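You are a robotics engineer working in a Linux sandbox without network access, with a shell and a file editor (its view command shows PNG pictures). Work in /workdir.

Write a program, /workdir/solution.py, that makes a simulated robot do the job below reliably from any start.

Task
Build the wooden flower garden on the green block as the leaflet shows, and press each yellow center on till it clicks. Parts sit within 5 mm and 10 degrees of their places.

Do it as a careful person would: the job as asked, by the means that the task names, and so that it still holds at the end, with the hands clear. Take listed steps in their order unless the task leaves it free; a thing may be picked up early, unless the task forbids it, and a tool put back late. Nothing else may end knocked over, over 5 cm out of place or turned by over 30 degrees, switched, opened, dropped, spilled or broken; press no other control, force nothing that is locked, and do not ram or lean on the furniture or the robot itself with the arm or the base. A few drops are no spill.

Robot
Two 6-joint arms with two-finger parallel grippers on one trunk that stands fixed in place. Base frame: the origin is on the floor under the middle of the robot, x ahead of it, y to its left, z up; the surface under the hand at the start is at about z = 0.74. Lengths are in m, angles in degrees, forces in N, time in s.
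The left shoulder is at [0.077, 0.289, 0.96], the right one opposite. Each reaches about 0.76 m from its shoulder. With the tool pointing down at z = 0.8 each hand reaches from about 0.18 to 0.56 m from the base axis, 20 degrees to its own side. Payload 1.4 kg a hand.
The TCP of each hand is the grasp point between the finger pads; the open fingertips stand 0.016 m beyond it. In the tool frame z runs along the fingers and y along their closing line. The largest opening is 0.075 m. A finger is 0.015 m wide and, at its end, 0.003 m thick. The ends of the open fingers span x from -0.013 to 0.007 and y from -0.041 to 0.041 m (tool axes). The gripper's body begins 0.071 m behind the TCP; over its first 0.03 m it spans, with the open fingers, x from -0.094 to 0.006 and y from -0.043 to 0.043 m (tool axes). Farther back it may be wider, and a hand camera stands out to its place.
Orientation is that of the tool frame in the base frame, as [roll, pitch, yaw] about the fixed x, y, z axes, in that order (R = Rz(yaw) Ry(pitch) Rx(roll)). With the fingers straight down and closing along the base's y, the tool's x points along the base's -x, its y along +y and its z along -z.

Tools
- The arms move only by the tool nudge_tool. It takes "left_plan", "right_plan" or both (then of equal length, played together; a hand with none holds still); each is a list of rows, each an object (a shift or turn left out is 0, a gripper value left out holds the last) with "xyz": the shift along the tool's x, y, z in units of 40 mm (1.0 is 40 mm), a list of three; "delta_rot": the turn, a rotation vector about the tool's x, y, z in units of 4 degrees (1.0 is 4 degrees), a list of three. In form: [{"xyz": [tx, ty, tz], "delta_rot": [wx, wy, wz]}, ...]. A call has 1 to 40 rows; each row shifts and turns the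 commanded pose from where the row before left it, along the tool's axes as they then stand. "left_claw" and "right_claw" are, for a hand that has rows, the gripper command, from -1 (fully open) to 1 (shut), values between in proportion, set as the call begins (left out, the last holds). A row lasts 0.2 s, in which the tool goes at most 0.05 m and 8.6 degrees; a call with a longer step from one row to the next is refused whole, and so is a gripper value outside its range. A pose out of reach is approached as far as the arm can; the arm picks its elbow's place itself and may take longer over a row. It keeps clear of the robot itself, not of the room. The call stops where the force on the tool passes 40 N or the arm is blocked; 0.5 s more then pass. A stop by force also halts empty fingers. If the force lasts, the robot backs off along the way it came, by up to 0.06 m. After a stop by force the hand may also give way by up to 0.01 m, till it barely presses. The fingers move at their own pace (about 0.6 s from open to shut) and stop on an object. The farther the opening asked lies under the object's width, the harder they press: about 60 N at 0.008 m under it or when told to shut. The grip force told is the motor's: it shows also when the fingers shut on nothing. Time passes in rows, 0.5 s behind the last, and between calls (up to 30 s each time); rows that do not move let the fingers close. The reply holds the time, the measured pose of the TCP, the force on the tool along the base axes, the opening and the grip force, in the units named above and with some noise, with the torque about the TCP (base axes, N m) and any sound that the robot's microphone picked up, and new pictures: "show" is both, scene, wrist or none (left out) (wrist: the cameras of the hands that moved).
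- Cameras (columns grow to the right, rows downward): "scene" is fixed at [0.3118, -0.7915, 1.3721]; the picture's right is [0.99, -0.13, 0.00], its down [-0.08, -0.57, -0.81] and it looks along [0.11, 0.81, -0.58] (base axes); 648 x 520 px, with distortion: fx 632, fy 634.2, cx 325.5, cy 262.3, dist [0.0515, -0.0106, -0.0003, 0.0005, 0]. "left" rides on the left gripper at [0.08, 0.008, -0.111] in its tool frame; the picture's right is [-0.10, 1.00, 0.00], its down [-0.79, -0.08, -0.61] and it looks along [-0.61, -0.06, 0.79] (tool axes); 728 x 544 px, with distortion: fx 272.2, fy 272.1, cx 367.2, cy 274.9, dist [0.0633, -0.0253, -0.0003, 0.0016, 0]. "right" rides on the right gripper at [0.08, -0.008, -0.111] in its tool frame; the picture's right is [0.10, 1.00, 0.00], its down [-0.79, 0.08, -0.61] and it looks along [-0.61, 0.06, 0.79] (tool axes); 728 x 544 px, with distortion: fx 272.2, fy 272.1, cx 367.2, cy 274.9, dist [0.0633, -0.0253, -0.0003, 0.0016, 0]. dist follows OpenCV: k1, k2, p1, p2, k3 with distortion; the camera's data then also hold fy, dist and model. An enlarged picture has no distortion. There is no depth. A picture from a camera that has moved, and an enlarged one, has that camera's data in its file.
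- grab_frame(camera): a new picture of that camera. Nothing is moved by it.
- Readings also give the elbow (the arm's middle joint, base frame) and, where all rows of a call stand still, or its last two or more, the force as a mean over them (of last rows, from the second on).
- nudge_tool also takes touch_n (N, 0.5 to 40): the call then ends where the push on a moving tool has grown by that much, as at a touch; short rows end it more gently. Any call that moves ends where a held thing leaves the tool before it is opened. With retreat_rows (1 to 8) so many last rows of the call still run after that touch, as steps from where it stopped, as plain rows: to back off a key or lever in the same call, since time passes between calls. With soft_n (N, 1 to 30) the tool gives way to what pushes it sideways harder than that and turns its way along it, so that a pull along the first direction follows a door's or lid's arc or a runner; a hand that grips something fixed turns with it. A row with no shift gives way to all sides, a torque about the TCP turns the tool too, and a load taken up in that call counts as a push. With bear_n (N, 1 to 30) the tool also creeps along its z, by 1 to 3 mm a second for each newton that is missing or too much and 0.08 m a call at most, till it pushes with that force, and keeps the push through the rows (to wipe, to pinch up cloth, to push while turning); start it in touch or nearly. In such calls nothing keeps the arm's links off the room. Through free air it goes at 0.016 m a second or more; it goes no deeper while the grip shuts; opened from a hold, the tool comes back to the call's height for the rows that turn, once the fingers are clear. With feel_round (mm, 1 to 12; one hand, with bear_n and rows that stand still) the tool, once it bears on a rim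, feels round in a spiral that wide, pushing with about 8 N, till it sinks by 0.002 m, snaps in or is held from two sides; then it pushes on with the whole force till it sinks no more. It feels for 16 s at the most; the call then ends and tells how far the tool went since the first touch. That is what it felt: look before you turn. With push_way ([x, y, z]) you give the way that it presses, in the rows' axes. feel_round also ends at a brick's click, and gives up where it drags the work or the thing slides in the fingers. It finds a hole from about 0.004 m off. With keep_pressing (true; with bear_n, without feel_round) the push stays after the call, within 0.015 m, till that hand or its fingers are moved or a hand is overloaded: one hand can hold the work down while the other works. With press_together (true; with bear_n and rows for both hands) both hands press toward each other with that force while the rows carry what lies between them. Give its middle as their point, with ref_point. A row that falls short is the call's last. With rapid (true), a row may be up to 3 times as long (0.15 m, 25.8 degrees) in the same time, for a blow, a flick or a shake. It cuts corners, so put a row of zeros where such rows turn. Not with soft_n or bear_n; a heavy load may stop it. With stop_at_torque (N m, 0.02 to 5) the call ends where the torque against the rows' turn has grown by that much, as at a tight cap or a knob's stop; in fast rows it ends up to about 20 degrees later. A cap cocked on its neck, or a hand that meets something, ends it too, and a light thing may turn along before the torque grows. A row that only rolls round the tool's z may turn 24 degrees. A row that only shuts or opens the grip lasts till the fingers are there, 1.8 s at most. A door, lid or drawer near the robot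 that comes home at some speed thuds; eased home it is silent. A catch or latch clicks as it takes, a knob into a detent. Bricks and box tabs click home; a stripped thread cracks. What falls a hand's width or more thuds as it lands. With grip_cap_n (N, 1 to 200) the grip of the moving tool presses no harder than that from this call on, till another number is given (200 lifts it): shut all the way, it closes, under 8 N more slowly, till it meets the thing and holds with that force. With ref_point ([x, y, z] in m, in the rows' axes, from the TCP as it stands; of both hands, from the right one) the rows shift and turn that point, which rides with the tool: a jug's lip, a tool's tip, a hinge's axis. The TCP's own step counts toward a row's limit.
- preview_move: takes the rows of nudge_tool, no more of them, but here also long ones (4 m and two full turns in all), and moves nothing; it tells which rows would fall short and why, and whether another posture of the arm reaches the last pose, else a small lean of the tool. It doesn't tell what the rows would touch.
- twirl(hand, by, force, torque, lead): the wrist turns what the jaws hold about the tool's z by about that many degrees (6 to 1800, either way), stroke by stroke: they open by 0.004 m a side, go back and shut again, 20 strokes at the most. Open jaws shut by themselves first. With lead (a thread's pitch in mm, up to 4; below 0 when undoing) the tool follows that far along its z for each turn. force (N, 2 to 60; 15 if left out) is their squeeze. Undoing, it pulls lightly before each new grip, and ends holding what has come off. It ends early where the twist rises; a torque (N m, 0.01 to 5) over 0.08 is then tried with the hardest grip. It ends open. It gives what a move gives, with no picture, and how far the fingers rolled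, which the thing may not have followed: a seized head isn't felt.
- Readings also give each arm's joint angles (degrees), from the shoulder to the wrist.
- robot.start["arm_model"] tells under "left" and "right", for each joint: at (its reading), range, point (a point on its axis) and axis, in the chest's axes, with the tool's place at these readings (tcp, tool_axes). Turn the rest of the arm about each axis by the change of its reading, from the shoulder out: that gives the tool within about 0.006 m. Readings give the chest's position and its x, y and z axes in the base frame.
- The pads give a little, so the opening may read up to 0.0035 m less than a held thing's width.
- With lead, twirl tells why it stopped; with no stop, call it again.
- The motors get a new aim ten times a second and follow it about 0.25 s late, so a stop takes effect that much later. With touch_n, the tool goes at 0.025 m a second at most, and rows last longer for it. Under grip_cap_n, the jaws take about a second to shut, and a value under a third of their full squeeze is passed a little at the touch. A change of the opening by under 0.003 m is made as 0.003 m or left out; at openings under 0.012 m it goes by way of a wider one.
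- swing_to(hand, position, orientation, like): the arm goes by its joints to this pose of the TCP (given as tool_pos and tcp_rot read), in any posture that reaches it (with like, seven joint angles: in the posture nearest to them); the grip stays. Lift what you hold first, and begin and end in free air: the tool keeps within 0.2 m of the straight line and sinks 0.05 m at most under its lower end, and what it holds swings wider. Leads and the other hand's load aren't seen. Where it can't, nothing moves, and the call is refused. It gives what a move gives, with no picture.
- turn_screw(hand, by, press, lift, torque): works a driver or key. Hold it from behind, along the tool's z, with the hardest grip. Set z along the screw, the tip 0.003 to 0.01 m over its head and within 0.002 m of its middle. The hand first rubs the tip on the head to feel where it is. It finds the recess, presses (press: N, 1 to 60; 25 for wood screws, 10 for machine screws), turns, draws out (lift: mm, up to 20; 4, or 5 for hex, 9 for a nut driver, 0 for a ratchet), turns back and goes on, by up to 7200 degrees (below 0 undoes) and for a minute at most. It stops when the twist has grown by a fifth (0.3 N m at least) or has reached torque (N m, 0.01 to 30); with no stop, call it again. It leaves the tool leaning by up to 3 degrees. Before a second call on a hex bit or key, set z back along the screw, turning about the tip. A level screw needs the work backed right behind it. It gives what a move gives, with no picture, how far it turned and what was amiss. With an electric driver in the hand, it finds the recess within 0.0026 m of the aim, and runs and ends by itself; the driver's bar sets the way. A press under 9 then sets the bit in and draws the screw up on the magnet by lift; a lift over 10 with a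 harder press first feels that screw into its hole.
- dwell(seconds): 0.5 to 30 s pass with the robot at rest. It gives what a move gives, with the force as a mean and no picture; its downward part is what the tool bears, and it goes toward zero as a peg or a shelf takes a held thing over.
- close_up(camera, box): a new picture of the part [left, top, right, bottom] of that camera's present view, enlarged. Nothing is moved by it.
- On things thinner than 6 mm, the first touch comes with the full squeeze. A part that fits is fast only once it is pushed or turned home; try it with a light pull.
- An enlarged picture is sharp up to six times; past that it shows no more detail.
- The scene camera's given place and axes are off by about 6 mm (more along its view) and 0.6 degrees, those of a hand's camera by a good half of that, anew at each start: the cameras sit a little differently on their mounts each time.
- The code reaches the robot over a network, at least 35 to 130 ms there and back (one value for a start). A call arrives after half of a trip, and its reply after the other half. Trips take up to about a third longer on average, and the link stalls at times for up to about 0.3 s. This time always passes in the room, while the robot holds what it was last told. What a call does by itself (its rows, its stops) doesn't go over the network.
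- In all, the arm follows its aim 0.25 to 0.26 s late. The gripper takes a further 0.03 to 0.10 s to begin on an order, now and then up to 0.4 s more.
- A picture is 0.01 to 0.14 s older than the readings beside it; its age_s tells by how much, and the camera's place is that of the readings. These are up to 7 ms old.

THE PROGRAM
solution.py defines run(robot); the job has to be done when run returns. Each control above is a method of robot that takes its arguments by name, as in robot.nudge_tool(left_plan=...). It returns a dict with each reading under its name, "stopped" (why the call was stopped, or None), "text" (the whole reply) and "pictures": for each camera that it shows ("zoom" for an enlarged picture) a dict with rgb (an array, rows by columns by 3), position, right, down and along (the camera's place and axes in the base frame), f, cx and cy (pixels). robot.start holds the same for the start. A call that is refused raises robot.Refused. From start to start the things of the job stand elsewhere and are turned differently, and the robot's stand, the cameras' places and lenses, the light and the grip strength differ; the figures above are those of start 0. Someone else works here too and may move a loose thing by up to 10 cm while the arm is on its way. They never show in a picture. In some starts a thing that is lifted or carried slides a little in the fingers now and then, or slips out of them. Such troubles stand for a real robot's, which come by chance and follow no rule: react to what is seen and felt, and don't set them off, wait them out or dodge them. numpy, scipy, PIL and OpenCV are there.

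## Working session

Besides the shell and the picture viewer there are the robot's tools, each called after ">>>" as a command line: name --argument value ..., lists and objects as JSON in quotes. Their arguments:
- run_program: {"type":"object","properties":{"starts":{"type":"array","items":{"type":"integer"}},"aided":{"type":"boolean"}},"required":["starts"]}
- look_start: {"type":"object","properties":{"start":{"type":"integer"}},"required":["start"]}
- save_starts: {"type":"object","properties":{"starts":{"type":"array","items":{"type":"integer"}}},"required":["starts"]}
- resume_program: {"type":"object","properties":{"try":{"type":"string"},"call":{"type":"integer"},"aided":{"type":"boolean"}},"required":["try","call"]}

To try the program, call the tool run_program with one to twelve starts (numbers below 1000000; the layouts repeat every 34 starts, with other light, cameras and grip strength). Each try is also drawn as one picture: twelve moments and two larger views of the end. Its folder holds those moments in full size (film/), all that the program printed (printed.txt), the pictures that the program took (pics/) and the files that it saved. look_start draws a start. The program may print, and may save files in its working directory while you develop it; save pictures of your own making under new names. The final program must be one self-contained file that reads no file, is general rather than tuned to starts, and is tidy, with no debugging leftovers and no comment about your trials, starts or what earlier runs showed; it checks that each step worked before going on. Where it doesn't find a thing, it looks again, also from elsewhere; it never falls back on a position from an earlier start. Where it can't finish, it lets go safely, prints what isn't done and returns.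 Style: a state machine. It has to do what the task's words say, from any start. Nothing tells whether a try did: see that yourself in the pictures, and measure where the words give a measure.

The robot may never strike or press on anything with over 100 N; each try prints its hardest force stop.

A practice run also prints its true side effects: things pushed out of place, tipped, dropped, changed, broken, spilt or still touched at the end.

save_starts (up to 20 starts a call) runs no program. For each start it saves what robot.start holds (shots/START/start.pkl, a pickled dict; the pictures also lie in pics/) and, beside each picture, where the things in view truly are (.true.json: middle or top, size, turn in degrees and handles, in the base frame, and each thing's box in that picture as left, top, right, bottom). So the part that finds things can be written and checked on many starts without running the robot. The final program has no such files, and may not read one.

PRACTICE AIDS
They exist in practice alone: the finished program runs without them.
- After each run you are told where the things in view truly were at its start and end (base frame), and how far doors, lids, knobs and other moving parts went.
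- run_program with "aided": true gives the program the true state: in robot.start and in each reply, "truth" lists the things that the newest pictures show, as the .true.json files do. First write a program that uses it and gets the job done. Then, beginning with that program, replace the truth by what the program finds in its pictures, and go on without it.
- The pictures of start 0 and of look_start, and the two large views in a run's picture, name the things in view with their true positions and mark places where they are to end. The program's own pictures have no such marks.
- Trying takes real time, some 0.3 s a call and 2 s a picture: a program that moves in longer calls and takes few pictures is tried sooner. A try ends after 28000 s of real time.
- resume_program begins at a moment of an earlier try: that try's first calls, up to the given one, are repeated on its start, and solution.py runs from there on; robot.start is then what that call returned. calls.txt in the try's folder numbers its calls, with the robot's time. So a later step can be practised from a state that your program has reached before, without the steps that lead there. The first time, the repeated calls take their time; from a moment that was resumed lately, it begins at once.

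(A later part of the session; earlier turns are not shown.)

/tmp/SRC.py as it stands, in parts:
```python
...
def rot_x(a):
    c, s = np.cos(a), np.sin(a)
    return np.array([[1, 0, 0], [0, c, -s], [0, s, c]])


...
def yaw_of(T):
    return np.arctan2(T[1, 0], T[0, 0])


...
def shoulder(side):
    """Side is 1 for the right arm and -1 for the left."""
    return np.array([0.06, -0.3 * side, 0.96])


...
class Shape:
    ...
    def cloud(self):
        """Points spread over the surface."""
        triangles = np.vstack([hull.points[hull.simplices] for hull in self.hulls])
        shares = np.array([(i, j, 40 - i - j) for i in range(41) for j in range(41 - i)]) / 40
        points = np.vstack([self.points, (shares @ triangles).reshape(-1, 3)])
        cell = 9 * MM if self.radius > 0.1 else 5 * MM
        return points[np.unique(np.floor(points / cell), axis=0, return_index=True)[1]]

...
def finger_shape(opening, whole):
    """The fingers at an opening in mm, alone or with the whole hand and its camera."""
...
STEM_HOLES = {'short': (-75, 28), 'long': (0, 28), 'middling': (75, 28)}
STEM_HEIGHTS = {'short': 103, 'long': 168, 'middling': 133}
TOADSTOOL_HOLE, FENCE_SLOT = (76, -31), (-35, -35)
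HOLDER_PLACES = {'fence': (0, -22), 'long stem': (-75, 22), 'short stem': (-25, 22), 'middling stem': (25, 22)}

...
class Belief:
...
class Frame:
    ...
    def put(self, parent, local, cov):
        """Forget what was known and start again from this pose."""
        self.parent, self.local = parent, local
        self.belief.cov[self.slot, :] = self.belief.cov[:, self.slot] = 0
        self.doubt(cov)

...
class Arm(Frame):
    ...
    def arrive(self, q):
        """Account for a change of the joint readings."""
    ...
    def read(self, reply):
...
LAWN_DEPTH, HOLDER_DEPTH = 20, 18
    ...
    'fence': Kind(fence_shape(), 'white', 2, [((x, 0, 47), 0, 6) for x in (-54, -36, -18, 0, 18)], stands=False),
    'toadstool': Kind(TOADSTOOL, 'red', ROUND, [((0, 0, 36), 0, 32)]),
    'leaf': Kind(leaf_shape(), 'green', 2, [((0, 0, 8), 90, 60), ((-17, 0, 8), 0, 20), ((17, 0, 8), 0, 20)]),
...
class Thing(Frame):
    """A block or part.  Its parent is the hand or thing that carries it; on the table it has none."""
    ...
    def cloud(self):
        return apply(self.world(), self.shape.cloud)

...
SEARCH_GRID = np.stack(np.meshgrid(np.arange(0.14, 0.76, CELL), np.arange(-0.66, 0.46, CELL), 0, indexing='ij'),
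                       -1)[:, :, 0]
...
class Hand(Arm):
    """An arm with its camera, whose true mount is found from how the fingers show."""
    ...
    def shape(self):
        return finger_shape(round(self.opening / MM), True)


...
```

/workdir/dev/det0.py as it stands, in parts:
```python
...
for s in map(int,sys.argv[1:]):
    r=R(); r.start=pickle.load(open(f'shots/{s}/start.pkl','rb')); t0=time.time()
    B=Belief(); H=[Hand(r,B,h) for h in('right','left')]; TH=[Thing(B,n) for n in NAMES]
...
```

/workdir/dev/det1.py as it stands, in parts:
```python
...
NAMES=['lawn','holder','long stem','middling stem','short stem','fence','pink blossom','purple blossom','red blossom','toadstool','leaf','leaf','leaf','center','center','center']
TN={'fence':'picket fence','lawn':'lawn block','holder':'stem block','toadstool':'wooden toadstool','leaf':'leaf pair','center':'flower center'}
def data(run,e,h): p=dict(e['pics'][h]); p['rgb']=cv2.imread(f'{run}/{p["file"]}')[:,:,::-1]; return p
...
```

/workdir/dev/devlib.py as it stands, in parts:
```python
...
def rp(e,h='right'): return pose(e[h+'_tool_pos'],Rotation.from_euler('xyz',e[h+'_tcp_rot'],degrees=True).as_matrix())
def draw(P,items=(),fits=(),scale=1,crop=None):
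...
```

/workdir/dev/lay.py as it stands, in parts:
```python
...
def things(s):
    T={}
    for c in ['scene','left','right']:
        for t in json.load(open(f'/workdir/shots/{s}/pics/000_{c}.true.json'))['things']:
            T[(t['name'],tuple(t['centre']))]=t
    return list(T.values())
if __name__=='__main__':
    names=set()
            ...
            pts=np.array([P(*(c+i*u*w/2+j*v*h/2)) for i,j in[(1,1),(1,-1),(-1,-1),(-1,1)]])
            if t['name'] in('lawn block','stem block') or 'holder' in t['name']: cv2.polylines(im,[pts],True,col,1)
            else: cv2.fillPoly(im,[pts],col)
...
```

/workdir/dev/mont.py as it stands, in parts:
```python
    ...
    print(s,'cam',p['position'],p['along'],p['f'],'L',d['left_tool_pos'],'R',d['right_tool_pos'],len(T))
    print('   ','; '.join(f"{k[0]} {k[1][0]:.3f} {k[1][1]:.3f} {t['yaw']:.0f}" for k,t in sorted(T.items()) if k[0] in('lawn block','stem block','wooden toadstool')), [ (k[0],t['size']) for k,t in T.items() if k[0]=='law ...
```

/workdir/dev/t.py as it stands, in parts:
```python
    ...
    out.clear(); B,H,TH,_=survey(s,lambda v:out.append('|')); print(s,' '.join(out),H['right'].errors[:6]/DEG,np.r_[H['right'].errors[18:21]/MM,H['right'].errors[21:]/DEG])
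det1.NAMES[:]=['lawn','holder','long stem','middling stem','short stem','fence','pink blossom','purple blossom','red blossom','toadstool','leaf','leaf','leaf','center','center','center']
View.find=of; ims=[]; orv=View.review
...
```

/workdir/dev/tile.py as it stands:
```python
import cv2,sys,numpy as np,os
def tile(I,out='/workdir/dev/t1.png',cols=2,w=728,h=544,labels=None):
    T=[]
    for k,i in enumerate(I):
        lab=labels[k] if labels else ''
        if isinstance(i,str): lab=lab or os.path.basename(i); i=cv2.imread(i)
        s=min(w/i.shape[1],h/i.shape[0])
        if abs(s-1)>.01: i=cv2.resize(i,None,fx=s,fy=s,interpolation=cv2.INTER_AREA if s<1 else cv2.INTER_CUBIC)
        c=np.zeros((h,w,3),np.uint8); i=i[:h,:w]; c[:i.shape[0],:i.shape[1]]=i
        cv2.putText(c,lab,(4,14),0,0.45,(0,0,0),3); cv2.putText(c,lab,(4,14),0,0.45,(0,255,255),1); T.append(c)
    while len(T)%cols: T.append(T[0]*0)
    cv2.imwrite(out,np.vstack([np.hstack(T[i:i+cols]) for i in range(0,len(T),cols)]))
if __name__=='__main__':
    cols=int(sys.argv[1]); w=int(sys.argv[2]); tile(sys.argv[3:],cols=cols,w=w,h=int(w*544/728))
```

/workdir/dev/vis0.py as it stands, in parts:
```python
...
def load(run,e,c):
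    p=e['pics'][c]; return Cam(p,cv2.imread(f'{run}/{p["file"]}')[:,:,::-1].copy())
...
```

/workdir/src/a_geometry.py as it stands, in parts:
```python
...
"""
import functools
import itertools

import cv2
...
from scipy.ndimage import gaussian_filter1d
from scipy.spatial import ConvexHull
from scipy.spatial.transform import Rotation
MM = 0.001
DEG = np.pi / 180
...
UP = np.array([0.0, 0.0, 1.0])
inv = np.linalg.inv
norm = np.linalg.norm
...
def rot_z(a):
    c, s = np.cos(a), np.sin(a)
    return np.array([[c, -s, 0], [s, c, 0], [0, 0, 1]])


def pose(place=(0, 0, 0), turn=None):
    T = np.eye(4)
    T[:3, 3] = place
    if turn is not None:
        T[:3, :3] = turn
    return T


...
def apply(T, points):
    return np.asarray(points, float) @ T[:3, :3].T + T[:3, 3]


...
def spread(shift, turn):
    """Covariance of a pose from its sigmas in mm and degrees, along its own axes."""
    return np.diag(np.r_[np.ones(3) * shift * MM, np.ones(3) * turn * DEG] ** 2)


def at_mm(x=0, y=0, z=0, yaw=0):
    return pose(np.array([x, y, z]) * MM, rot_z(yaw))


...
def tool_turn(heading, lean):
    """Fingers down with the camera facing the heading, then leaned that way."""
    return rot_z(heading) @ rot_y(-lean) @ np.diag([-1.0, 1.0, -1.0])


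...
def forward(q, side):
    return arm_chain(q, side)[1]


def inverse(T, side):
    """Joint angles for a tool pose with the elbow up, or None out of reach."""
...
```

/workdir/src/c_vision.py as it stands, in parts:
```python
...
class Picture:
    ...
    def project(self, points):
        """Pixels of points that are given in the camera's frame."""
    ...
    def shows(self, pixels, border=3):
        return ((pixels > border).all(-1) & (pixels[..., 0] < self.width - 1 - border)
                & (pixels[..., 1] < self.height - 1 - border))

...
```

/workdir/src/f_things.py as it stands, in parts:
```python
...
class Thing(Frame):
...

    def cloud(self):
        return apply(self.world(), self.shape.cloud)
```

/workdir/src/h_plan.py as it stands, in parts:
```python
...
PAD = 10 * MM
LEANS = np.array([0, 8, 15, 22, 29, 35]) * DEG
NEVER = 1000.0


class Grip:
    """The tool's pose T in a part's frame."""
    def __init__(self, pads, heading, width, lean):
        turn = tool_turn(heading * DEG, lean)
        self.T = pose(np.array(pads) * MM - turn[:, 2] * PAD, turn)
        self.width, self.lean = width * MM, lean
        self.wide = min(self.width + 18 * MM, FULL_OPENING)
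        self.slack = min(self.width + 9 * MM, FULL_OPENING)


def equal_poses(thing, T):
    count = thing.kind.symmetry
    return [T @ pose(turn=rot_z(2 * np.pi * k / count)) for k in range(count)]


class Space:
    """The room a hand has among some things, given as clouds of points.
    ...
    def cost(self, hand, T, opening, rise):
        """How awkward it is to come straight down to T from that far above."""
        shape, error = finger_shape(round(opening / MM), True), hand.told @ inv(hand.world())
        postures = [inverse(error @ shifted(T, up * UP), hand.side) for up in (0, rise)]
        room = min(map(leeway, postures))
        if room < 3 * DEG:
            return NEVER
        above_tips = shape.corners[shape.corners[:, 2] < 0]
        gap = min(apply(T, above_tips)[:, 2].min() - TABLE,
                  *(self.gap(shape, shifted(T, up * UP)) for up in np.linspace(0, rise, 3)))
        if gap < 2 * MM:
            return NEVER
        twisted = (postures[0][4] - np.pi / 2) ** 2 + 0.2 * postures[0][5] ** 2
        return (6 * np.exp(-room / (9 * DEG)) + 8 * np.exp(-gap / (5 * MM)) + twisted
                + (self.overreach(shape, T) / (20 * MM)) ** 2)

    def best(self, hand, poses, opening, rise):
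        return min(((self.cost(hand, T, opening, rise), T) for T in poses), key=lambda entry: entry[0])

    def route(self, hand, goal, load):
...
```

```bash
cd /workdir && python3 - <<'EOF'
p='src/h_plan.py'; s=open(p).read()
s=s.replace('''        self.T = pose(np.array(pads) * MM - turn[:, 2] * PAD, turn)
''','''        dip = 6 * (np.cos(lean) - 1) + 4.7 * np.sin(lean)  # of the fingertips' corner, in mm
        self.T = pose((np.array(pads) + dip * UP) * MM - turn[:, 2] * PAD, turn)
''')
s+='''

class Step:
    """One part of the leaflet: its kind, what it goes onto, where (mm), and how deep (mm)."""

    def __init__(self, name, base, place, depth):
        self.name, self.base, self.seat, self.depth = name, base, at_mm(*place), depth * MM
        self.part = None

    def goal(self):
        return self.base.world() @ self.seat


def leaflet(things):
    named = {thing.name: thing for thing in things}
    lawn, stems = named['lawn'], [(named[size + ' stem'], STEM_HEIGHTS[size]) for size in ('short', 'middling', 'long')]
    return [Step('fence', lawn, (*FENCE_SLOT, -LAWN_DEPTH), LAWN_DEPTH),
            Step('toadstool', lawn, (*TOADSTOOL_HOLE, -LAWN_DEPTH), LAWN_DEPTH),
            *(Step(size + ' stem', lawn, (*STEM_HOLES[size], -LAWN_DEPTH), LAWN_DEPTH)
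              for size in ('long', 'middling', 'short')),
            *(Step('leaf', stem, (0, 0, height - 60), 60) for stem, height in stems),
            *(Step(colour + ' blossom', stem, (0, 0, height - 18), 18)
              for colour, (stem, height) in zip(('pink', 'red', 'purple'), stems)),
            *(Step('center', stem, (0, 0, height - 9), 9) for stem, height in stems)]


Way = collections.namedtuple('Way', 'cost hand grip T')
Haul = collections.namedtuple('Haul', 'cost part hand grip spot')


def room_for(part, things):
    """The space among all things but the part."""
    found = [thing for thing in things if thing.found and not isinstance(thing.parent, Hand)]
    ground = np.vstack([apply(thing.world(), thing.shape.corners) for thing in found])
    return Space([thing.cloud() for thing in found if thing is not part], np.vstack([ground, *(
        np.c_[thing.eyes[:0]].reshape(0, 3) for thing in [])]))


def ways(space, hands, part, T, rise, letting_go):
    """For every hand and grip, the best way to come down on a part at T."""
    for hand, hold, lean in itertools.product(hands, part.kind.holds, LEANS):
        grip = Grip(*hold, lean)
        cost, at = space.best(hand, part, T, grip, grip.slack if letting_go else grip.wide, rise)
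        yield Way(cost, hand, grip, at)


def spots(part, things):
    """Free places on the table amid the things, the most central and roomy first."""
    found = [thing for thing in things if thing.found]
    hull = ConvexHull(np.vstack([apply(thing.world(), thing.shape.corners)[:, :2] for thing in found]))
    others = cKDTree(np.vstack([thing.cloud()[:, :2] for thing in found if thing is not part]))
    grid = SEARCH_GRID[::10, :440:10].reshape(-1, 3)[:, :2]
    inside = -(grid @ hull.equations[:, :2].T + hull.equations[:, 2]).max(1)
    room = others.query(grid)[0] - part.kind.rests[0].reach
    cost = norm(grid - [0.36, -0.04], axis=1) - 3 * np.minimum(room, 0.045) - 3 * np.minimum(inside, 0.02)
    return [grid[k] for k in np.argsort(cost) if room[k] > 0.015 and inside[k] > 0][:14]


def plan(step, part, hands, things):
    """The cheapest haul: straight to the part's place, or to a spot where it can be gripped anew."""
    space = room_for(part, things)
    picks = list(ways(space, hands, part, part.world(), 0.045, False))
    places = [way._replace(cost=way.cost + ((way.grip.lean - 20 * DEG) / (15 * DEG)) ** 2)
              for way in ways(space, hands, part, step.goal(), step.depth + 0.02, True)]
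    best = min((Haul(pick.cost + place.cost, part, pick.hand, pick.grip, None) for pick, place in zip(picks, places)),
               key=COST)
    picks, places = sorted(picks, key=COST)[:2], sorted(places, key=COST)[:3]
    if not part.kind.rests or best.cost < picks[0].cost + places[0].cost + RELAY_COST:
        return best
    rest = part.kind.rests[0]
    for spot, yaw in itertools.product(spots(part, things), np.arange(0, 2 * np.pi / rest.symmetry, 22.5 * DEG)):
        T = pose([*spot, 0], rot_z(yaw)) @ rest.T
        first = min((way._replace(cost=way.cost + space.best(way.hand, part, T, way.grip, way.grip.wide, 0.045)[0])
                     for way in picks), key=COST)
        if first.cost + RELAY_COST < best.cost:
            second = min(way.cost + space.best(way.hand, part, T, way.grip, way.grip.wide, 0.045)[0] for way in places)
            best = min(best, Haul(first.cost + second + RELAY_COST, part, first.hand, first.grip, T), key=COST)
    return best
'''
s=s.replace('''    return Space([thing.cloud() for thing in found if thing is not part], np.vstack([ground, *(
        np.c_[thing.eyes[:0]].reshape(0, 3) for thing in [])]))''','''    return Space([thing.cloud() for thing in found if thing is not part], ground)''')
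s=s.replace("NEVER = 1000.0\n","NEVER, RELAY_COST = 1000.0, 4.0\nCOST = operator.itemgetter(0)\n")
s=s.replace('''    def best(self, hand, poses, opening, rise):
        return min(((self.cost(hand, T, opening, rise), T) for T in poses), key=lambda entry: entry[0])
''','''    def best(self, hand, part, T, grip, opening, rise):
        """The cost and the pose of the handiest among a part's poses that look the same as T."""
        return min(((self.cost(hand, same @ grip.T, opening, rise), same) for same in equal_poses(part, T)), key=COST)
''')
s=s.replace("hand.told @ inv(hand.world())\n        postures","hand.error()\n        postures")
open(p,'w').write(s)
p='src/a_geometry.py'; s=open(p).read()
s=s.replace("import functools\nimport itertools\n","import collections\nimport functools\nimport itertools\nimport operator\n").replace("import ConvexHull","import ConvexHull, cKDTree")
open(p,'w').write(s)
EOF
sed -i 's/hand.error()/hand.told @ inv(hand.world())/' src/h_plan.py
cat > dev/pl1.py <<'EOF'
from devlib import *
from lay import things
class R: pass
NAMES=['lawn','holder','long stem','middling stem','short stem','fence','pink blossom','purple blossom','red blossom','toadstool','leaf','leaf','leaf','center','center','center']
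TN={'fence':'picket fence','lawn':'lawn block','holder':'stem block','toadstool':'wooden toadstool','leaf':'leaf pair','center':'flower center'}
def world(s):
    r=R(); r.start=pickle.load(open(f'shots/{s}/start.pkl','rb'))
    B=Belief(); H=[Hand(r,B,h) for h in('right','left')]; TH=[]; TR=things(s)
    for h in H: h.arrive(inverse(pose([.24,-.38*h.side,1.06],tool_turn(0,10*DEG)),h.side)); h.told=forward(h.q,h.side)
    for n in NAMES:
        t=Thing(B,n); c=[x for x in TR if x['name']==TN.get(n,n)]; TH.append(t)
        if not c:
            if n=='holder':
                f=[x for x in TR if x['name']=='picket fence']; l=[x for x in TR if x['name']=='short stem']
                if not f or not l: continue
                W=min((pose([*f[0]['centre'][:2],.764],rot_z(f[0]['yaw']*DEG+a))@at_mm(0,22) for a in(0,np.pi)),key=lambda W:norm(apply(W,[-.025,.022,0])[:2]-l[0]['centre'][:2]))
                t.put(None,W,spread(1,1)); t.eyes=[0]
            continue
        x=c[0]; TR.remove(x); t.put(None,pose([*x['centre'][:2],x['foot_top_z'][n in('lawn','holder')]],rot_z(x['yaw']*DEG)),spread(1,1)); t.eyes=[0]
    return B,H,TH
if __name__=='__main__':
  for s in map(int,sys.argv[1:]):
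    t0=time.time(); B,H,TH=world(s); out=[]
    for st in leaflet(TH):
        for k in range(3):
            c=[t for t in TH if t.name==st.name and t.found and not t.placed]
            if not c or not st.base.found: out.append('?'); break
            h=min((plan(st,p,H,TH) for p in c),key=COST)
            out.append('%s%s%d:%.0f%s'%(st.name[:2],h.hand.name[0].upper(),round(h.grip.lean/DEG),h.cost,'>'*(h.spot is not None)))
            if h.spot is not None: h.part.put(None,h.spot,spread(1,1))
            else: h.part.put(st.base,st.seat,spread(1,1)); h.part.placed=True; break
    print(s,'%.0fs'%(time.time()-t0),' '.join(out),flush=True)
EOF
export OMP_NUM_THREADS=1; python3 dev/pl1.py 0 1 2 > /tmp/a.txt 2>&1 & python3 dev/pl1.py 3 4 5 >/tmp/b.txt 2>&1; wait; cat /tmp/a.txt /tmp/b.txt
```

```text
0 14s feR29:7 toR22:2 loR22:0 miR15:0 shR15:0 leL22:2 leL29:6> leR22:1 leL35:7 piL29:1 reR15:2 puR22:1 ceL22:6 ceR22:5 ceR22:6
1 7s feL22:1001 toR15:1001 loR8:2 miR8:3 shR8:2 leL22:2 leR22:4 leR8:5 piR15:2 reR8:2 puR8:2 ceR15:6 ceR22:7 ceR8:11
2 7s feR15:1001 toR15:1 loR15:0 miR15:1 shR8:1 leR15:3 leL22:2 leR29:2 piL22:1 reR29:1 puL29:1 ceR15:6 ceR22:6 ceR29:7
3 11s feR15:1000 toR8:3 loR15:0 miR8:2 shR8:1 leL29:2 leR22:2 leR15:2 piR22:1 reR29:1 puL29:1 ceR15:5 ceR15:6 ceR22:6
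4 9s feL22:1000 toR8:3 loR22:0 miR15:1 shR15:0 leR22:2 leR15:2 leR15:3 piR22:1 reR15:1 puR22:1 ceL29:6 ceR22:7 ceL29:7
5 12s feR29:5 toR15:3 loR22:0 miR22:0 shR22:0 leL22:1 leR35:5 leL35:3 piL35:2 reR29:2 puR29:1 ceL22:5 ceR29:8 ceL29:7
```

```bash
cd /workdir && cat > dev/pl2.py <<'EOF'
from pl1 import *
for s in range(34):
    B,H,TH=world(s); st=leaflet(TH)[0]; f=TH[5]
    if not TH[1].found or not f.found: print(s,'?'); continue
    sp=room_for(f,TH)
    pk=list(ways(sp,H[:1],f,f.world(),.045,False)); pl=list(ways(sp,H[:1],f,st.goal(),.04,True))
    b=min(zip(pk,pl),key=lambda p:p[0].cost+p[1].cost)
    print(s,'holder',TH[1].world()[:2,3],'%.0f'%(yaw_of(TH[1].world())/DEG),'lawn',TH[0].world()[:2,3],'%.0f'%(yaw_of(TH[0].world())/DEG),'pick %.1f place %.1f both %.1f'%(min(p.cost for p in pk),min(p.cost for p in pl),b[0].cost+b[1].cost),'x%.0f l%.0f'%(b[0].grip.T[0,3]/MM,b[0].grip.lean/DEG))
EOF
python3 dev/pl2.py
```

```text
0 holder [ 0.37 -0.34] -149 lawn [ 0.38 -0.11] -87 pick 5.5 place 0.4 both 6.3 x-59 l29
1 holder [ 0.23 -0.44] -177 lawn [ 0.25 -0.25] -100 pick 1000.0 place 1.6 both 1001.6 x18 l0
2 holder [ 0.33 -0.32] 167 lawn [ 0.34 -0.11] 78 pick 1000.0 place 0.3 both 1000.3 x17 l8
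3 holder [ 0.28 -0.32] -158 lawn [ 0.31 -0.09] -98 pick 1000.0 place 0.3 both 1000.3 x-54 l0
4 holder [ 0.35 -0.36] 178 lawn [ 0.32 -0.14] -90 pick 1000.0 place 0.3 both 1000.3 x0 l0
5 holder [ 0.45 -0.28] 180 lawn [ 0.42 -0.09] -85 pick 2.6 place 0.4 both 4.4 x-59 l29
6 holder [ 0.38 -0.41] -176 lawn [ 0.32 -0.19] 105 pick 5.5 place 0.6 both 9.4 x-59 l29
7 holder [ 0.42 -0.37] 173 lawn [ 0.41 -0.14] -106 pick 4.0 place 0.3 both 4.7 x-59 l29
8 holder [ 0.42 -0.42] 179 lawn [ 0.40 -0.11] -97 pick 3.5 place 0.3 both 4.3 x-59 l29
9 holder [ 0.37 -0.40] 180 lawn [ 0.33 -0.17] -87 pick 6.5 place 0.4 both 8.3 x-59 l29
10 holder [ 0.47 -0.29] -154 lawn [ 0.39 -0.03] -104 pick 2.2 place 0.3 both 2.8 x-60 l35
11 holder [ 0.35 -0.37] -163 lawn [ 0.30 -0.12] -87 pick 1000.0 place 0.4 both 1000.4 x-18 l0
12 holder [ 0.46 -0.37] 178 lawn [ 0.40 -0.12] -83 pick 2.3 place 0.4 both 3.2 x-60 l35
13 holder [ 0.37 -0.46] 177 lawn [ 0.31 -0.24] -70 pick 4.5 place 1.7 both 1001.7 x18 l0
14 holder [ 0.34 -0.42] -179 lawn [ 0.39 -0.23] 86 pick 1000.0 place 0.5 both 1000.5 x18 l0
15 holder [ 0.35 -0.38] 180 lawn [ 0.29 -0.19] -90 pick 1000.0 place 0.6 both 1000.6 x18 l0
16 holder [ 0.45 -0.38] 180 lawn [ 0.43 -0.19] -123 pick 2.6 place 0.2 both 3.5 x-60 l35
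17 holder [ 0.46 -0.35] -172 lawn [ 0.34 -0.10] -89 pick 2.6 place 0.3 both 4.0 x-60 l35
18 holder [ 0.38 -0.36] 174 lawn [ 0.46 -0.16] -99 pick 6.1 place 0.4 both 6.8 x-59 l29
19 holder [ 0.36 -0.37] 180 lawn [ 0.31 -0.16] -108 pick 1000.0 place 0.2 both 1000.2 x18 l0
20 holder [ 0.47 -0.51] -174 lawn [ 0.42 -0.24] -90 pick 1.4 place 0.5 both 3.0 x-60 l35
21 holder [ 0.29 -0.39] 154 lawn [ 0.29 -0.17] 84 pick 1000.0 place 0.5 both 1000.5 x18 l0
22 holder [ 0.29 -0.43] -176 lawn [ 0.24 -0.24] 91 pick 1000.0 place 1.6 both 1001.6 x18 l0
23 holder [ 0.41 -0.42] -179 lawn [ 0.44 -0.23] -93 pick 3.6 place 0.5 both 4.7 x-59 l29
24 holder [ 0.38 -0.38] -160 lawn [ 0.26 -0.16] -79 pick 4.5 place 1.0 both 1001.0 x18 l0
25 holder [ 0.26 -0.43] 160 lawn [ 0.25 -0.20] -88 pick 1000.0 place 1.1 both 1001.1 x18 l0
26 holder [ 0.44 -0.41] -167 lawn [ 0.40 -0.15] -67 pick 2.2 place 0.5 both 5.1 x-60 l35
27 holder [ 0.36 -0.51] 176 lawn [ 0.33 -0.26] -78 pick 4.9 place 1.1 both 8.8 x-59 l29
28 holder [ 0.34 -0.34] -177 lawn [ 0.34 -0.08] -82 pick 1000.0 place 0.4 both 1000.4 x-54 l0
29 holder [ 0.52 -0.36] 163 lawn [ 0.43 -0.12] 91 pick 1.4 place 0.6 both 9.7 x-42 l35
30 holder [ 0.35 -0.31] -177 lawn [ 0.31 -0.08] -95 pick 1000.0 place 0.3 both 1000.3 x-54 l0
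31 holder [ 0.30 -0.33] -164 lawn [ 0.28 -0.10] -116 pick 1000.0 place 0.3 both 1000.3 x-36 l0
32 holder [ 0.41 -0.40] -176 lawn [ 0.34 -0.17] -86 pick 4.2 place 0.4 both 5.6 x-59 l29
33 holder [ 0.41 -0.29] -174 lawn [ 0.31 -0.04] -90 pick 4.6 place 0.4 both 5.5 x-59 l29
```

```bash
cd /workdir && python3 - <<'EOF'
import pickle
s=pickle.load(open('shots/0/start.pkl','rb'))
print([j['range'] for j in s['arm_model']['right']['joints']] if 'joints' in s['arm_model']['right'] else s['arm_model']['right'])
EOF
ls runs/006_start2/*.png | wc -l; python3 - <<'EOF'
import pickle
L=pickle.load(open('/workdir/runs/006_start2/log.pkl','rb'))
for i,e in enumerate(L):
    if e.get('pics'): print(i,e['call'],e.get('tag'),list(e['pics']),end='; ')
EOF
```

```text
{'at': [31.82, 16.83, 0.0, 89.17, 73.88, 89.58, 31.46], 'range': [[-148.0, 173.0], [-88.0, 118.0], [0.0, 0.0], [2.0, 175.0], [-88.0, 88.0], [2.0, 178.0], [-118.0, 118.0]], 'point': [[0.06, -0.3, -0.0409], [0.077, -0.2894, 0.0], [0.077, -0.2894, 0.0], [0.1419, -0.2491, 0.2527], [0.3561, -0.1162, 0.2428], [0.3898, -0.0954, 0.1689], [0.3562, -0.1159, 0.1335]], 'axis': [[0.0, 0.0, 1.0], [-0.5272, 0.8497, 0.0], [0.0, 0.0, 0.0], [-0.5272, 0.8497, 0.0], [-0.5272, 0.8497, 0.0], [-0.8497, -0.5272, -0.002], [-0.0022, 0.0073, -1.0]], 'slides': [False, False, False, False, False, False, False], 'tcp': [0.3119, -0.1152, 0.0026], 'tool_axes': [[-1.0, -0.0062, 0.0022], [-0.0062, 1.0, 0.0074], [-0.0022, 0.0073, -1.0]]}
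33Traceback (most recent call last):
  File "<stdin>", line 4, in <module>
KeyError: 'call'
```

```bash
cd /workdir && cat > dev/hs1.py <<'EOF'
from devlib import *
c=[]
for s in range(34):
    st=pickle.load(open(f'shots/{s}/start.pkl','rb')); P=Picture(st['pictures']['scene'])
    for h in('left','right'):
        T=inv(P.told)@rp(st,h); px=P.project(apply(T,finger_shape(75,True).points*[1,1,1]))
        box_=apply(T,np.array([[-.044,0,-.08]]))
        if P.shows(P.project(apply(T,np.array([[-.044,0,-.14],[0,0,0]]))),10).all():
            d=inv(T)[:3,3]-[-.044,0,-.08]; c.append((norm(box_),s,h,np.arctan2(d[1],d[0])/DEG,np.arcsin(-d[2]/norm(d))/DEG))
c.sort(); print([(round(a,2),s,h,int(az),int(el)) for a,s,h,az,el in c[:14]])
ims=[]
for a,s,h,az,el in c[:6]:
    st=pickle.load(open(f'shots/{s}/start.pkl','rb')); P=Picture(st['pictures']['scene']); T=inv(P.told)@rp(st,h)
    P.rgb=255*(P.rgb/255)**.5
    u,v=P.project(apply(T,np.array([[-.02,0,-.08]])))[0]; r=.14*P.f/a
    im=draw(P,[(finger_shape(75,True),T)],scale=2,crop=(u-r,v-r,u+r,v+r)); ims.append(cv2.resize(im,(450,450)))
cv2.imwrite('dev/t1.png',np.vstack([np.hstack(ims[:3]),np.hstack(ims[3:])]))
EOF
rm -f dev/t1.png; python3 dev/hs1.py
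```

```text
[(np.float64(0.57), 13, 'right', -92, 60), (np.float64(0.6), 31, 'left', -35, 45), (np.float64(0.61), 20, 'left', 100, 38), (np.float64(0.62), 15, 'left', 70, 35), (np.float64(0.64), 2, 'right', -75, 24), (np.float64(0.66), 14, 'right', -50, 25), (np.float64(0.68), 11, 'left', -9, 76), (np.float64(0.68), 31, 'right', 52, 39), (np.float64(0.7), 4, 'right', -65, 21), (np.float64(0.71), 6, 'right', -76, 22), (np.float64(0.72), 21, 'right', -78, 26), (np.float64(0.73), 30, 'left', -16, 63), (np.float64(0.73), 24, 'right', -72, 11), (np.float64(0.73), 18, 'right', -52, 32)]
```

View /workdir/dev/t1.png

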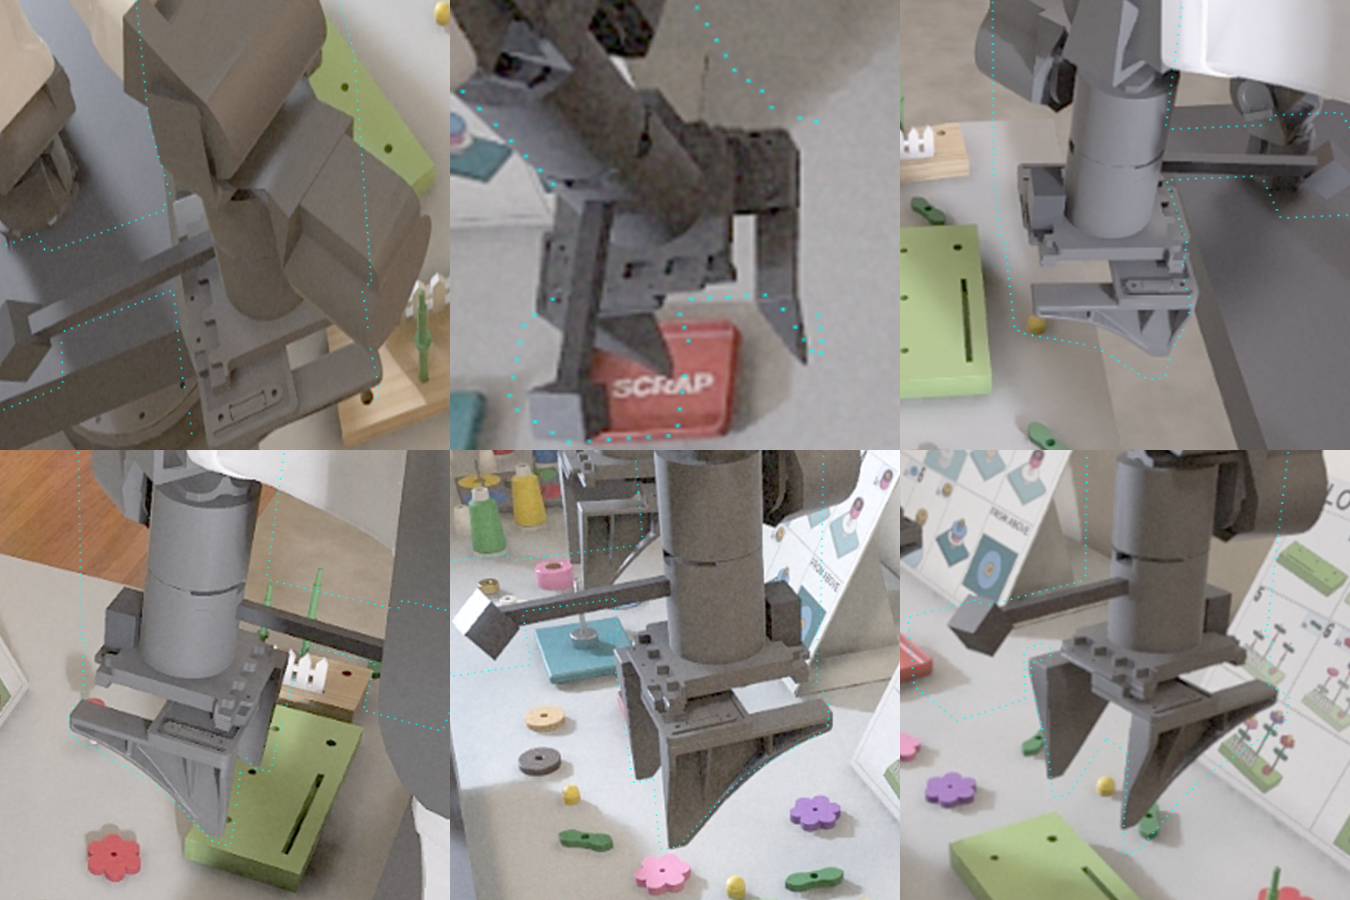

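```bash
cd /workdir && python3 - <<'EOF'
import sys; sys.path.insert(0,'dev')
from lay import things
print([[t['tilt'] for t in things(s) if t['name']=='picket fence'] for s in range(34)])
print([[t['tilt'] for t in things(s) if 'stem' in t['name'] and 'block' not in t['name']] for s in range(34)])
EOF
rm -f dev/t1.png; python3 dev/tile.py 9 160 $(ls runs/006_start2/*.png | grep -v film)
```

```text
[[0], [0], [0], [0], [0], [0], [0], [0], [0], [0], [0], [0], [0], [0], [0], [0], [0], [0], [0], [0], [0], [0], [0], [0], [0], [0], [0], [0], [0], [0], [0], [0], [0], [0]]
[[0, 0, 0], [0, 0, 0], [0, 0, 0], [0, 0, 4], [0, 0, 0], [0, 0, 0], [0, 0, 0], [0, 0, 0], [0, 0, 0], [0, 0, 0], [0, 0, 0], [0, 0, 0], [0, 0, 0], [0, 0, 0], [0, 0, 0], [0, 0, 0], [0, 0, 0], [0, 0, 0], [0, 0, 0], [0, 0, 0], [0, 0, 0], [0, 0, 0], [0, 0, 0], [0, 0, 0], [0, 0, 0], [0, 0, 0], [0, 0, 0], [0, 0, 0], [0, 0, 0], [0, 0, 0], [0, 0, 0], [0, 0, 0], [0, 0, 0], [0, 0, 0]]
```

View /workdir/dev/t1.png

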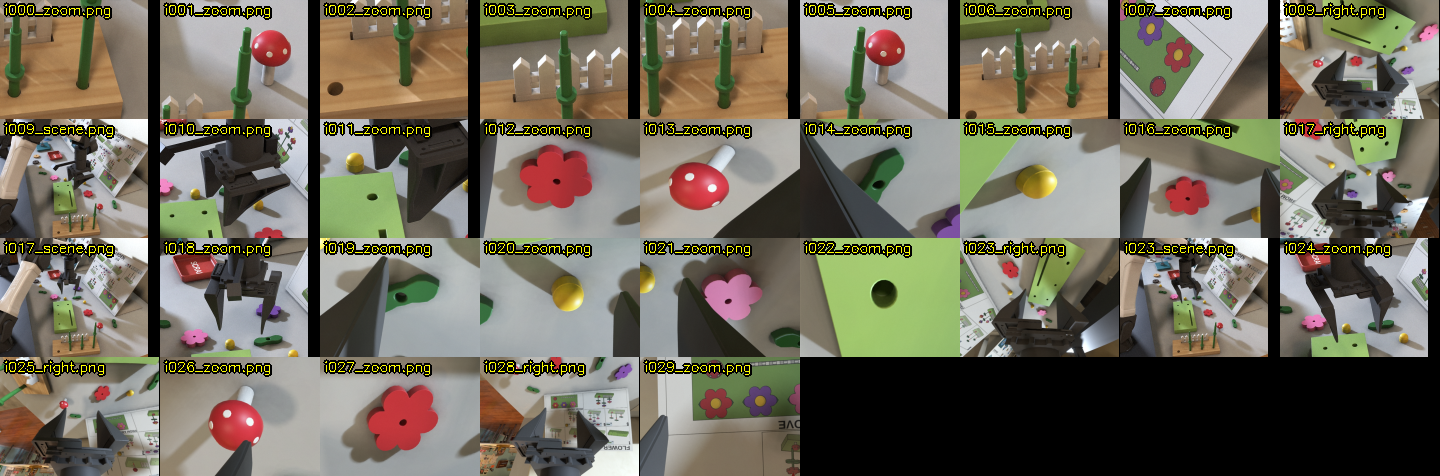

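```bash
cd /workdir && rm -f dev/t1.png; python3 dev/tile.py 2 600 runs/006_start2/i003_zoom.png runs/006_start2/i004_zoom.png
```

```text
(no output)
```

View /workdir/dev/t1.png

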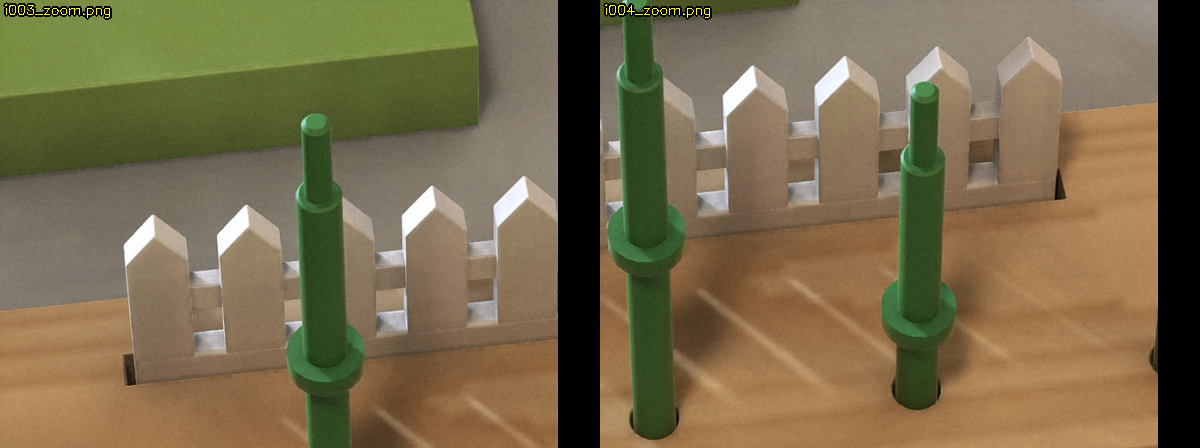

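```bash
cd /workdir && python3 - <<'EOF'
p='src/h_plan.py'; s=open(p).read()
s=s.replace("4.7 * np.sin(lean)","5.5 * abs(np.sin(lean))").replace("[0, 8, 15, 22, 29, 35]","[-16, -8, 0, 8, 15, 22, 29, 35]")
s=s.replace("ways(space, hands, part, part.world(), 0.045, False)","ways(space, hands, part, part.handy(), 0.045, False)")
open(p,'w').write(s)
p='src/f_things.py'; s=open(p).read()
s=s.replace('''    def cloud(self):
''','''    def handy(self):
        """The pose to grip it at.  The fence has play in the holder and is tipped away from the stems."""
        if self.name != 'fence' or not self.packed:
            return self.world()
        return self.world() @ at_mm(z=9) @ pose(turn=rot_x(4 * DEG * np.sign(self.local[0, 0]))) @ at_mm(z=-9)

    def cloud(self):
''')
open(p,'w').write(s)
p='dev/pl1.py'; s=open(p).read()
s=s.replace("    return B,H,TH\n","    if TH[5].found and TH[1].found: TH[5].put(TH[1],at_mm(0,-22,-18),spread(1,1))\n    return B,H,TH\n")
open(p,'w').write(s)
EOF
sed -i 's/f.world(),.045/f.handy(),.045/; s/print(s,.holder.*,.pick %/print(s,"%.2f"%TH[1].world()[0,3],'"'"'pick %/; s/b\[0\].grip.lean\/DEG))/b[0].grip.lean\/DEG),end=" | ")/' dev/pl2.py; python3 dev/pl2.py
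```

```text
0 0.37 pick 2.8 place 0.4 both 3.1 x15 l15 | 1 0.23 pick 3.7 place 0.6 both 5.3 x18 l0 | 2 0.33 pick 2.6 place 0.3 both 3.0 x15 l15 | 3 0.28 pick 3.1 place 0.3 both 3.4 x18 l0 | 4 0.35 pick 2.1 place 0.3 both 2.6 x15 l15 | 5 0.45 pick 1.6 place 0.4 both 2.5 x15 l15 | 6 0.38 pick 2.1 place 0.5 both 2.9 x15 l15 | 7 0.42 pick 2.3 place 0.3 both 2.7 x-55 l8 | 8 0.42 pick 2.3 place 0.3 both 2.7 x-55 l8 | 9 0.37 pick 2.2 place 0.4 both 2.8 x15 l15 | 10 0.47 pick 1.5 place 0.3 both 2.0 x-60 l35 | 11 0.35 pick 2.5 place 0.4 both 3.0 x15 l15 | 12 0.46 pick 1.3 place 0.4 both 2.3 x-60 l35 | 13 0.37 pick 2.1 place 1.1 both 4.1 x15 l15 | 14 0.34 pick 2.2 place 0.5 both 2.9 x15 l15 | 15 0.35 pick 2.3 place 0.4 both 3.4 x18 l0 | 16 0.45 pick 1.8 place 0.2 both 2.3 x15 l15 | 17 0.46 pick 1.8 place 0.3 both 2.6 x15 l15 | 18 0.38 pick 2.3 place 0.4 both 2.8 x-39 l15 | 19 0.36 pick 2.3 place 0.2 both 2.7 x15 l15 | 20 0.47 pick 0.7 place 0.5 both 2.2 x-60 l35 | 21 0.29 pick 3.1 place 0.4 both 3.8 x18 l0 | 22 0.29 pick 2.8 place 1.0 both 4.4 x18 l0 | 23 0.41 pick 2.0 place 0.5 both 2.5 x15 l15 | 24 0.38 pick 2.2 place 0.7 both 3.9 x18 l0 | 25 0.26 pick 3.1 place 0.5 both 4.1 x18 l0 | 26 0.44 pick 1.7 place 0.5 both 3.0 x15 l15 | 27 0.36 pick 2.2 place 0.8 both 3.7 x15 l15 | 28 0.34 pick 2.5 place 0.4 both 2.9 x15 l15 | 29 0.52 pick 0.5 place 0.6 both 2.6 x15 l15 | 30 0.35 pick 2.0 place 0.3 both 2.3 x15 l15 | 31 0.30 pick 3.3 place 0.3 both 3.6 x18 l0 | 32 0.41 pick 2.2 place 0.4 both 3.0 x15 l15 | 33 0.41 pick 2.1 place 0.4 both 2.5 x-39 l15 | 
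```

```bash
cd /workdir && sed -i 's/rot_x(4 \* DEG \* np.sign(self.local\[0, 0\]))/rot_x(4 * DEG)/' src/f_things.py; export OMP_NUM_THREADS=1; python3 dev/pl1.py $(seq 0 16) > /tmp/a.txt 2>&1 & python3 dev/pl1.py $(seq 17 33) >/tmp/b.txt 2>&1; wait; cat /tmp/a.txt /tmp/b.txt | python3 -c "
import sys
for l in sys.stdin:
    w=l.split(); print(w[0],w[1],'L%d'%sum(x[2:3]=='L' for x in w[2:]),' '.join(x for x in w[2:] if x=='?' or '>' in x or int(x.split(':')[1])>8))"
```

```text
0 17s L5 leL29:6>
1 9s L1 toR-8:10 ceR15:11
2 9s L3 
3 10s L2 
4 12s L2 
5 13s L5 
6 11s L3 piL22:5>
7 11s L3 reL35:5> puR22:1000
8 9s L4 leR22:1000
9 14s L4 leL-16:6>
10 9s L7 reR22:1000
11 10s L3 
12 8s L4 leR22:1000
13 10s L2 
14 10s L0 
15 15s L2 ceR-8:12
16 21s L2 leL35:7> ceL35:9>
17 11s L4 
18 8s L1 
19 8s L2 
20 8s L0 
21 8s L3 
22 9s L3 leR-8:9 piL29:10> ceL35:9
23 11s L2 piL35:5> puL22:4>
24 14s L2 ceR15:10
25 14s L3 leL-16:8>
26 12s L5 leL22:5> reL35:5>
27 12s L1 ceR-16:16
28 10s L5 
29 15s L4 piL15:5>
30 12s L5 ceR22:9
31 9s L3 
32 12s L2 
33 11s L6 
```

```bash
cd /workdir && cat > dev/pl3.py <<'EOF'
from pl1 import *
import devlib
for s in range(34):
    B,H,TH=world(s); out=[]
    res={}
    for built in(0,1):
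        if built:
            for st in leaflet(TH)[:5]:
                p=[t for t in TH if t.name==st.name][0]
                if st.name!='toadstool': p.put(st.base,st.seat,spread(1,1))
        for k,p in enumerate(TH):
            if k<6 or not p.found: continue
            w=min(ways(room_for(p,TH),H,p,p.world(),.045,False),key=COST); res.setdefault(k,[]).append(w)
    for k,(a,b) in res.items():
        if max(a.cost,b.cost)>4.5: p=TH[k].world()[:2,3]; out.append('%s(%.2f,%.2f) d%.2f %s%d:%.0f/%s%d:%.0f'%(TH[k].name[:3],*p,min(norm(p-shoulder(i)[:2]) for i in(1,-1)),a.hand.name[0],a.grip.lean/DEG+.5,a.cost,b.hand.name[0],b.grip.lean/DEG+.5,b.cost))
    if out: print(s,'; '.join(out))
EOF
python3 dev/pl3.py
```

```text
7 pur(0.61,0.01) d0.62 r-15:1000/r-15:1000
8 lea(0.64,0.05) d0.63 r-15:1000/r-15:1000
10 red(0.64,0.04) d0.63 r-15:1000/r-15:1000
12 lea(0.61,0.03) d0.62 r-15:1000/r-15:1000
```

```bash
cd /workdir && sed -i 's/22, 29, 35\]/22, 29, 35, 41]/' src/h_plan.py && sed -i 's/>4.5/>3/' dev/pl3.py && python3 dev/pl3.py
```

```text
8 lea(0.64,0.05) d0.63 r41:3/r41:3; lea(0.63,-0.02) d0.64 r35:2/r41:3
18 cen(0.66,-0.20) d0.60 r35:2/r29:4
```

```bash
cd /workdir && python3 - <<'EOF'
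import pickle
L=pickle.load(open('runs/010_start0/log.pkl','rb')); e=L[5]
print({k:v for k,v in e.items() if k.startswith('right') or k in('stopped','time')}); print([k for k in e]); print(e['pics']); print(e['text'][-500:])
EOF
```

```text
{'stopped': None, 'time': 9.0, 'right_tool_pos': [0.2946, -0.4007, 1.0396], 'right_tcp_rot': [179.7, 12.4, 179.6], 'right_ft_force': [2.2, -0.3, 1.2], 'right_moment': [0.0, 0.02, -0.02], 'right_opening': 0.075, 'right_finger_force': 0.0, 'right_joint angles': [-22.8, -3.7, 0.0, 93.5, 78.8, 85.1, -21.9], 'right_elbow': [0.063, -0.301, 1.2229], "right joints allow a turn about the tool's z of": [150.0, -100.0]}
['stopped', 'text', 'time', 'left_tool_pos', 'left_tcp_rot', 'left_ft_force', 'left_moment', 'left_opening', 'left_finger_force', 'left_joint angles', 'left_elbow', 'right_tool_pos', 'right_tcp_rot', 'right_ft_force', 'right_moment', 'right_opening', 'right_finger_force', 'right_joint angles', 'right_elbow', "right joints allow a turn about the tool's z of", 'chest position', 'chest axes', 'truth', 'pics', 'call', 'kw', 'tag', 'extra']
{'right': {'position': array([ 0.1921, -0.4094,  1.1307]), 'right': array([-0.0877,  0.996 , -0.017 ]), 'down': array([0.6383, 0.0693, 0.7667]), 'along': array([ 0.7648,  0.0564, -0.6418]), 'f': 272.2, 'cx': 367.2, 'cy': 274.9, 'fy': 272.1, 'dist': array([ 0.0633, -0.0253, -0.0003,  0.0016,  0.    ]), 'model': 'radial', 'age_s': 0.041, 'file': 'i005_right.png'}}
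.2]
left_elbow: [0.0189, 0.2829, 1.216]
right_tool_pos: [0.2946, -0.4007, 1.0396]
right_tcp_rot: [179.7, 12.4, 179.6]
right_ft_force: [2.2, -0.3, 1.2]
right_moment: [0.0, 0.02, -0.02]
right_opening: 0.075
right_finger_force: 0.0
right_joint angles: [-22.8, -3.7, 0.0, 93.5, 78.8, 85.1, -21.9]
right_elbow: [0.063, -0.301, 1.2229]
right joints allow a turn about the tool's z of: [150.0, -100.0]
chest position: [0.0001, -0.0001, 0.9602]
chest axes: [[1.0, 0.0, 0.0], [0.0, 1.0, 0.0], [0.0, 0.0, 1.0]]
```

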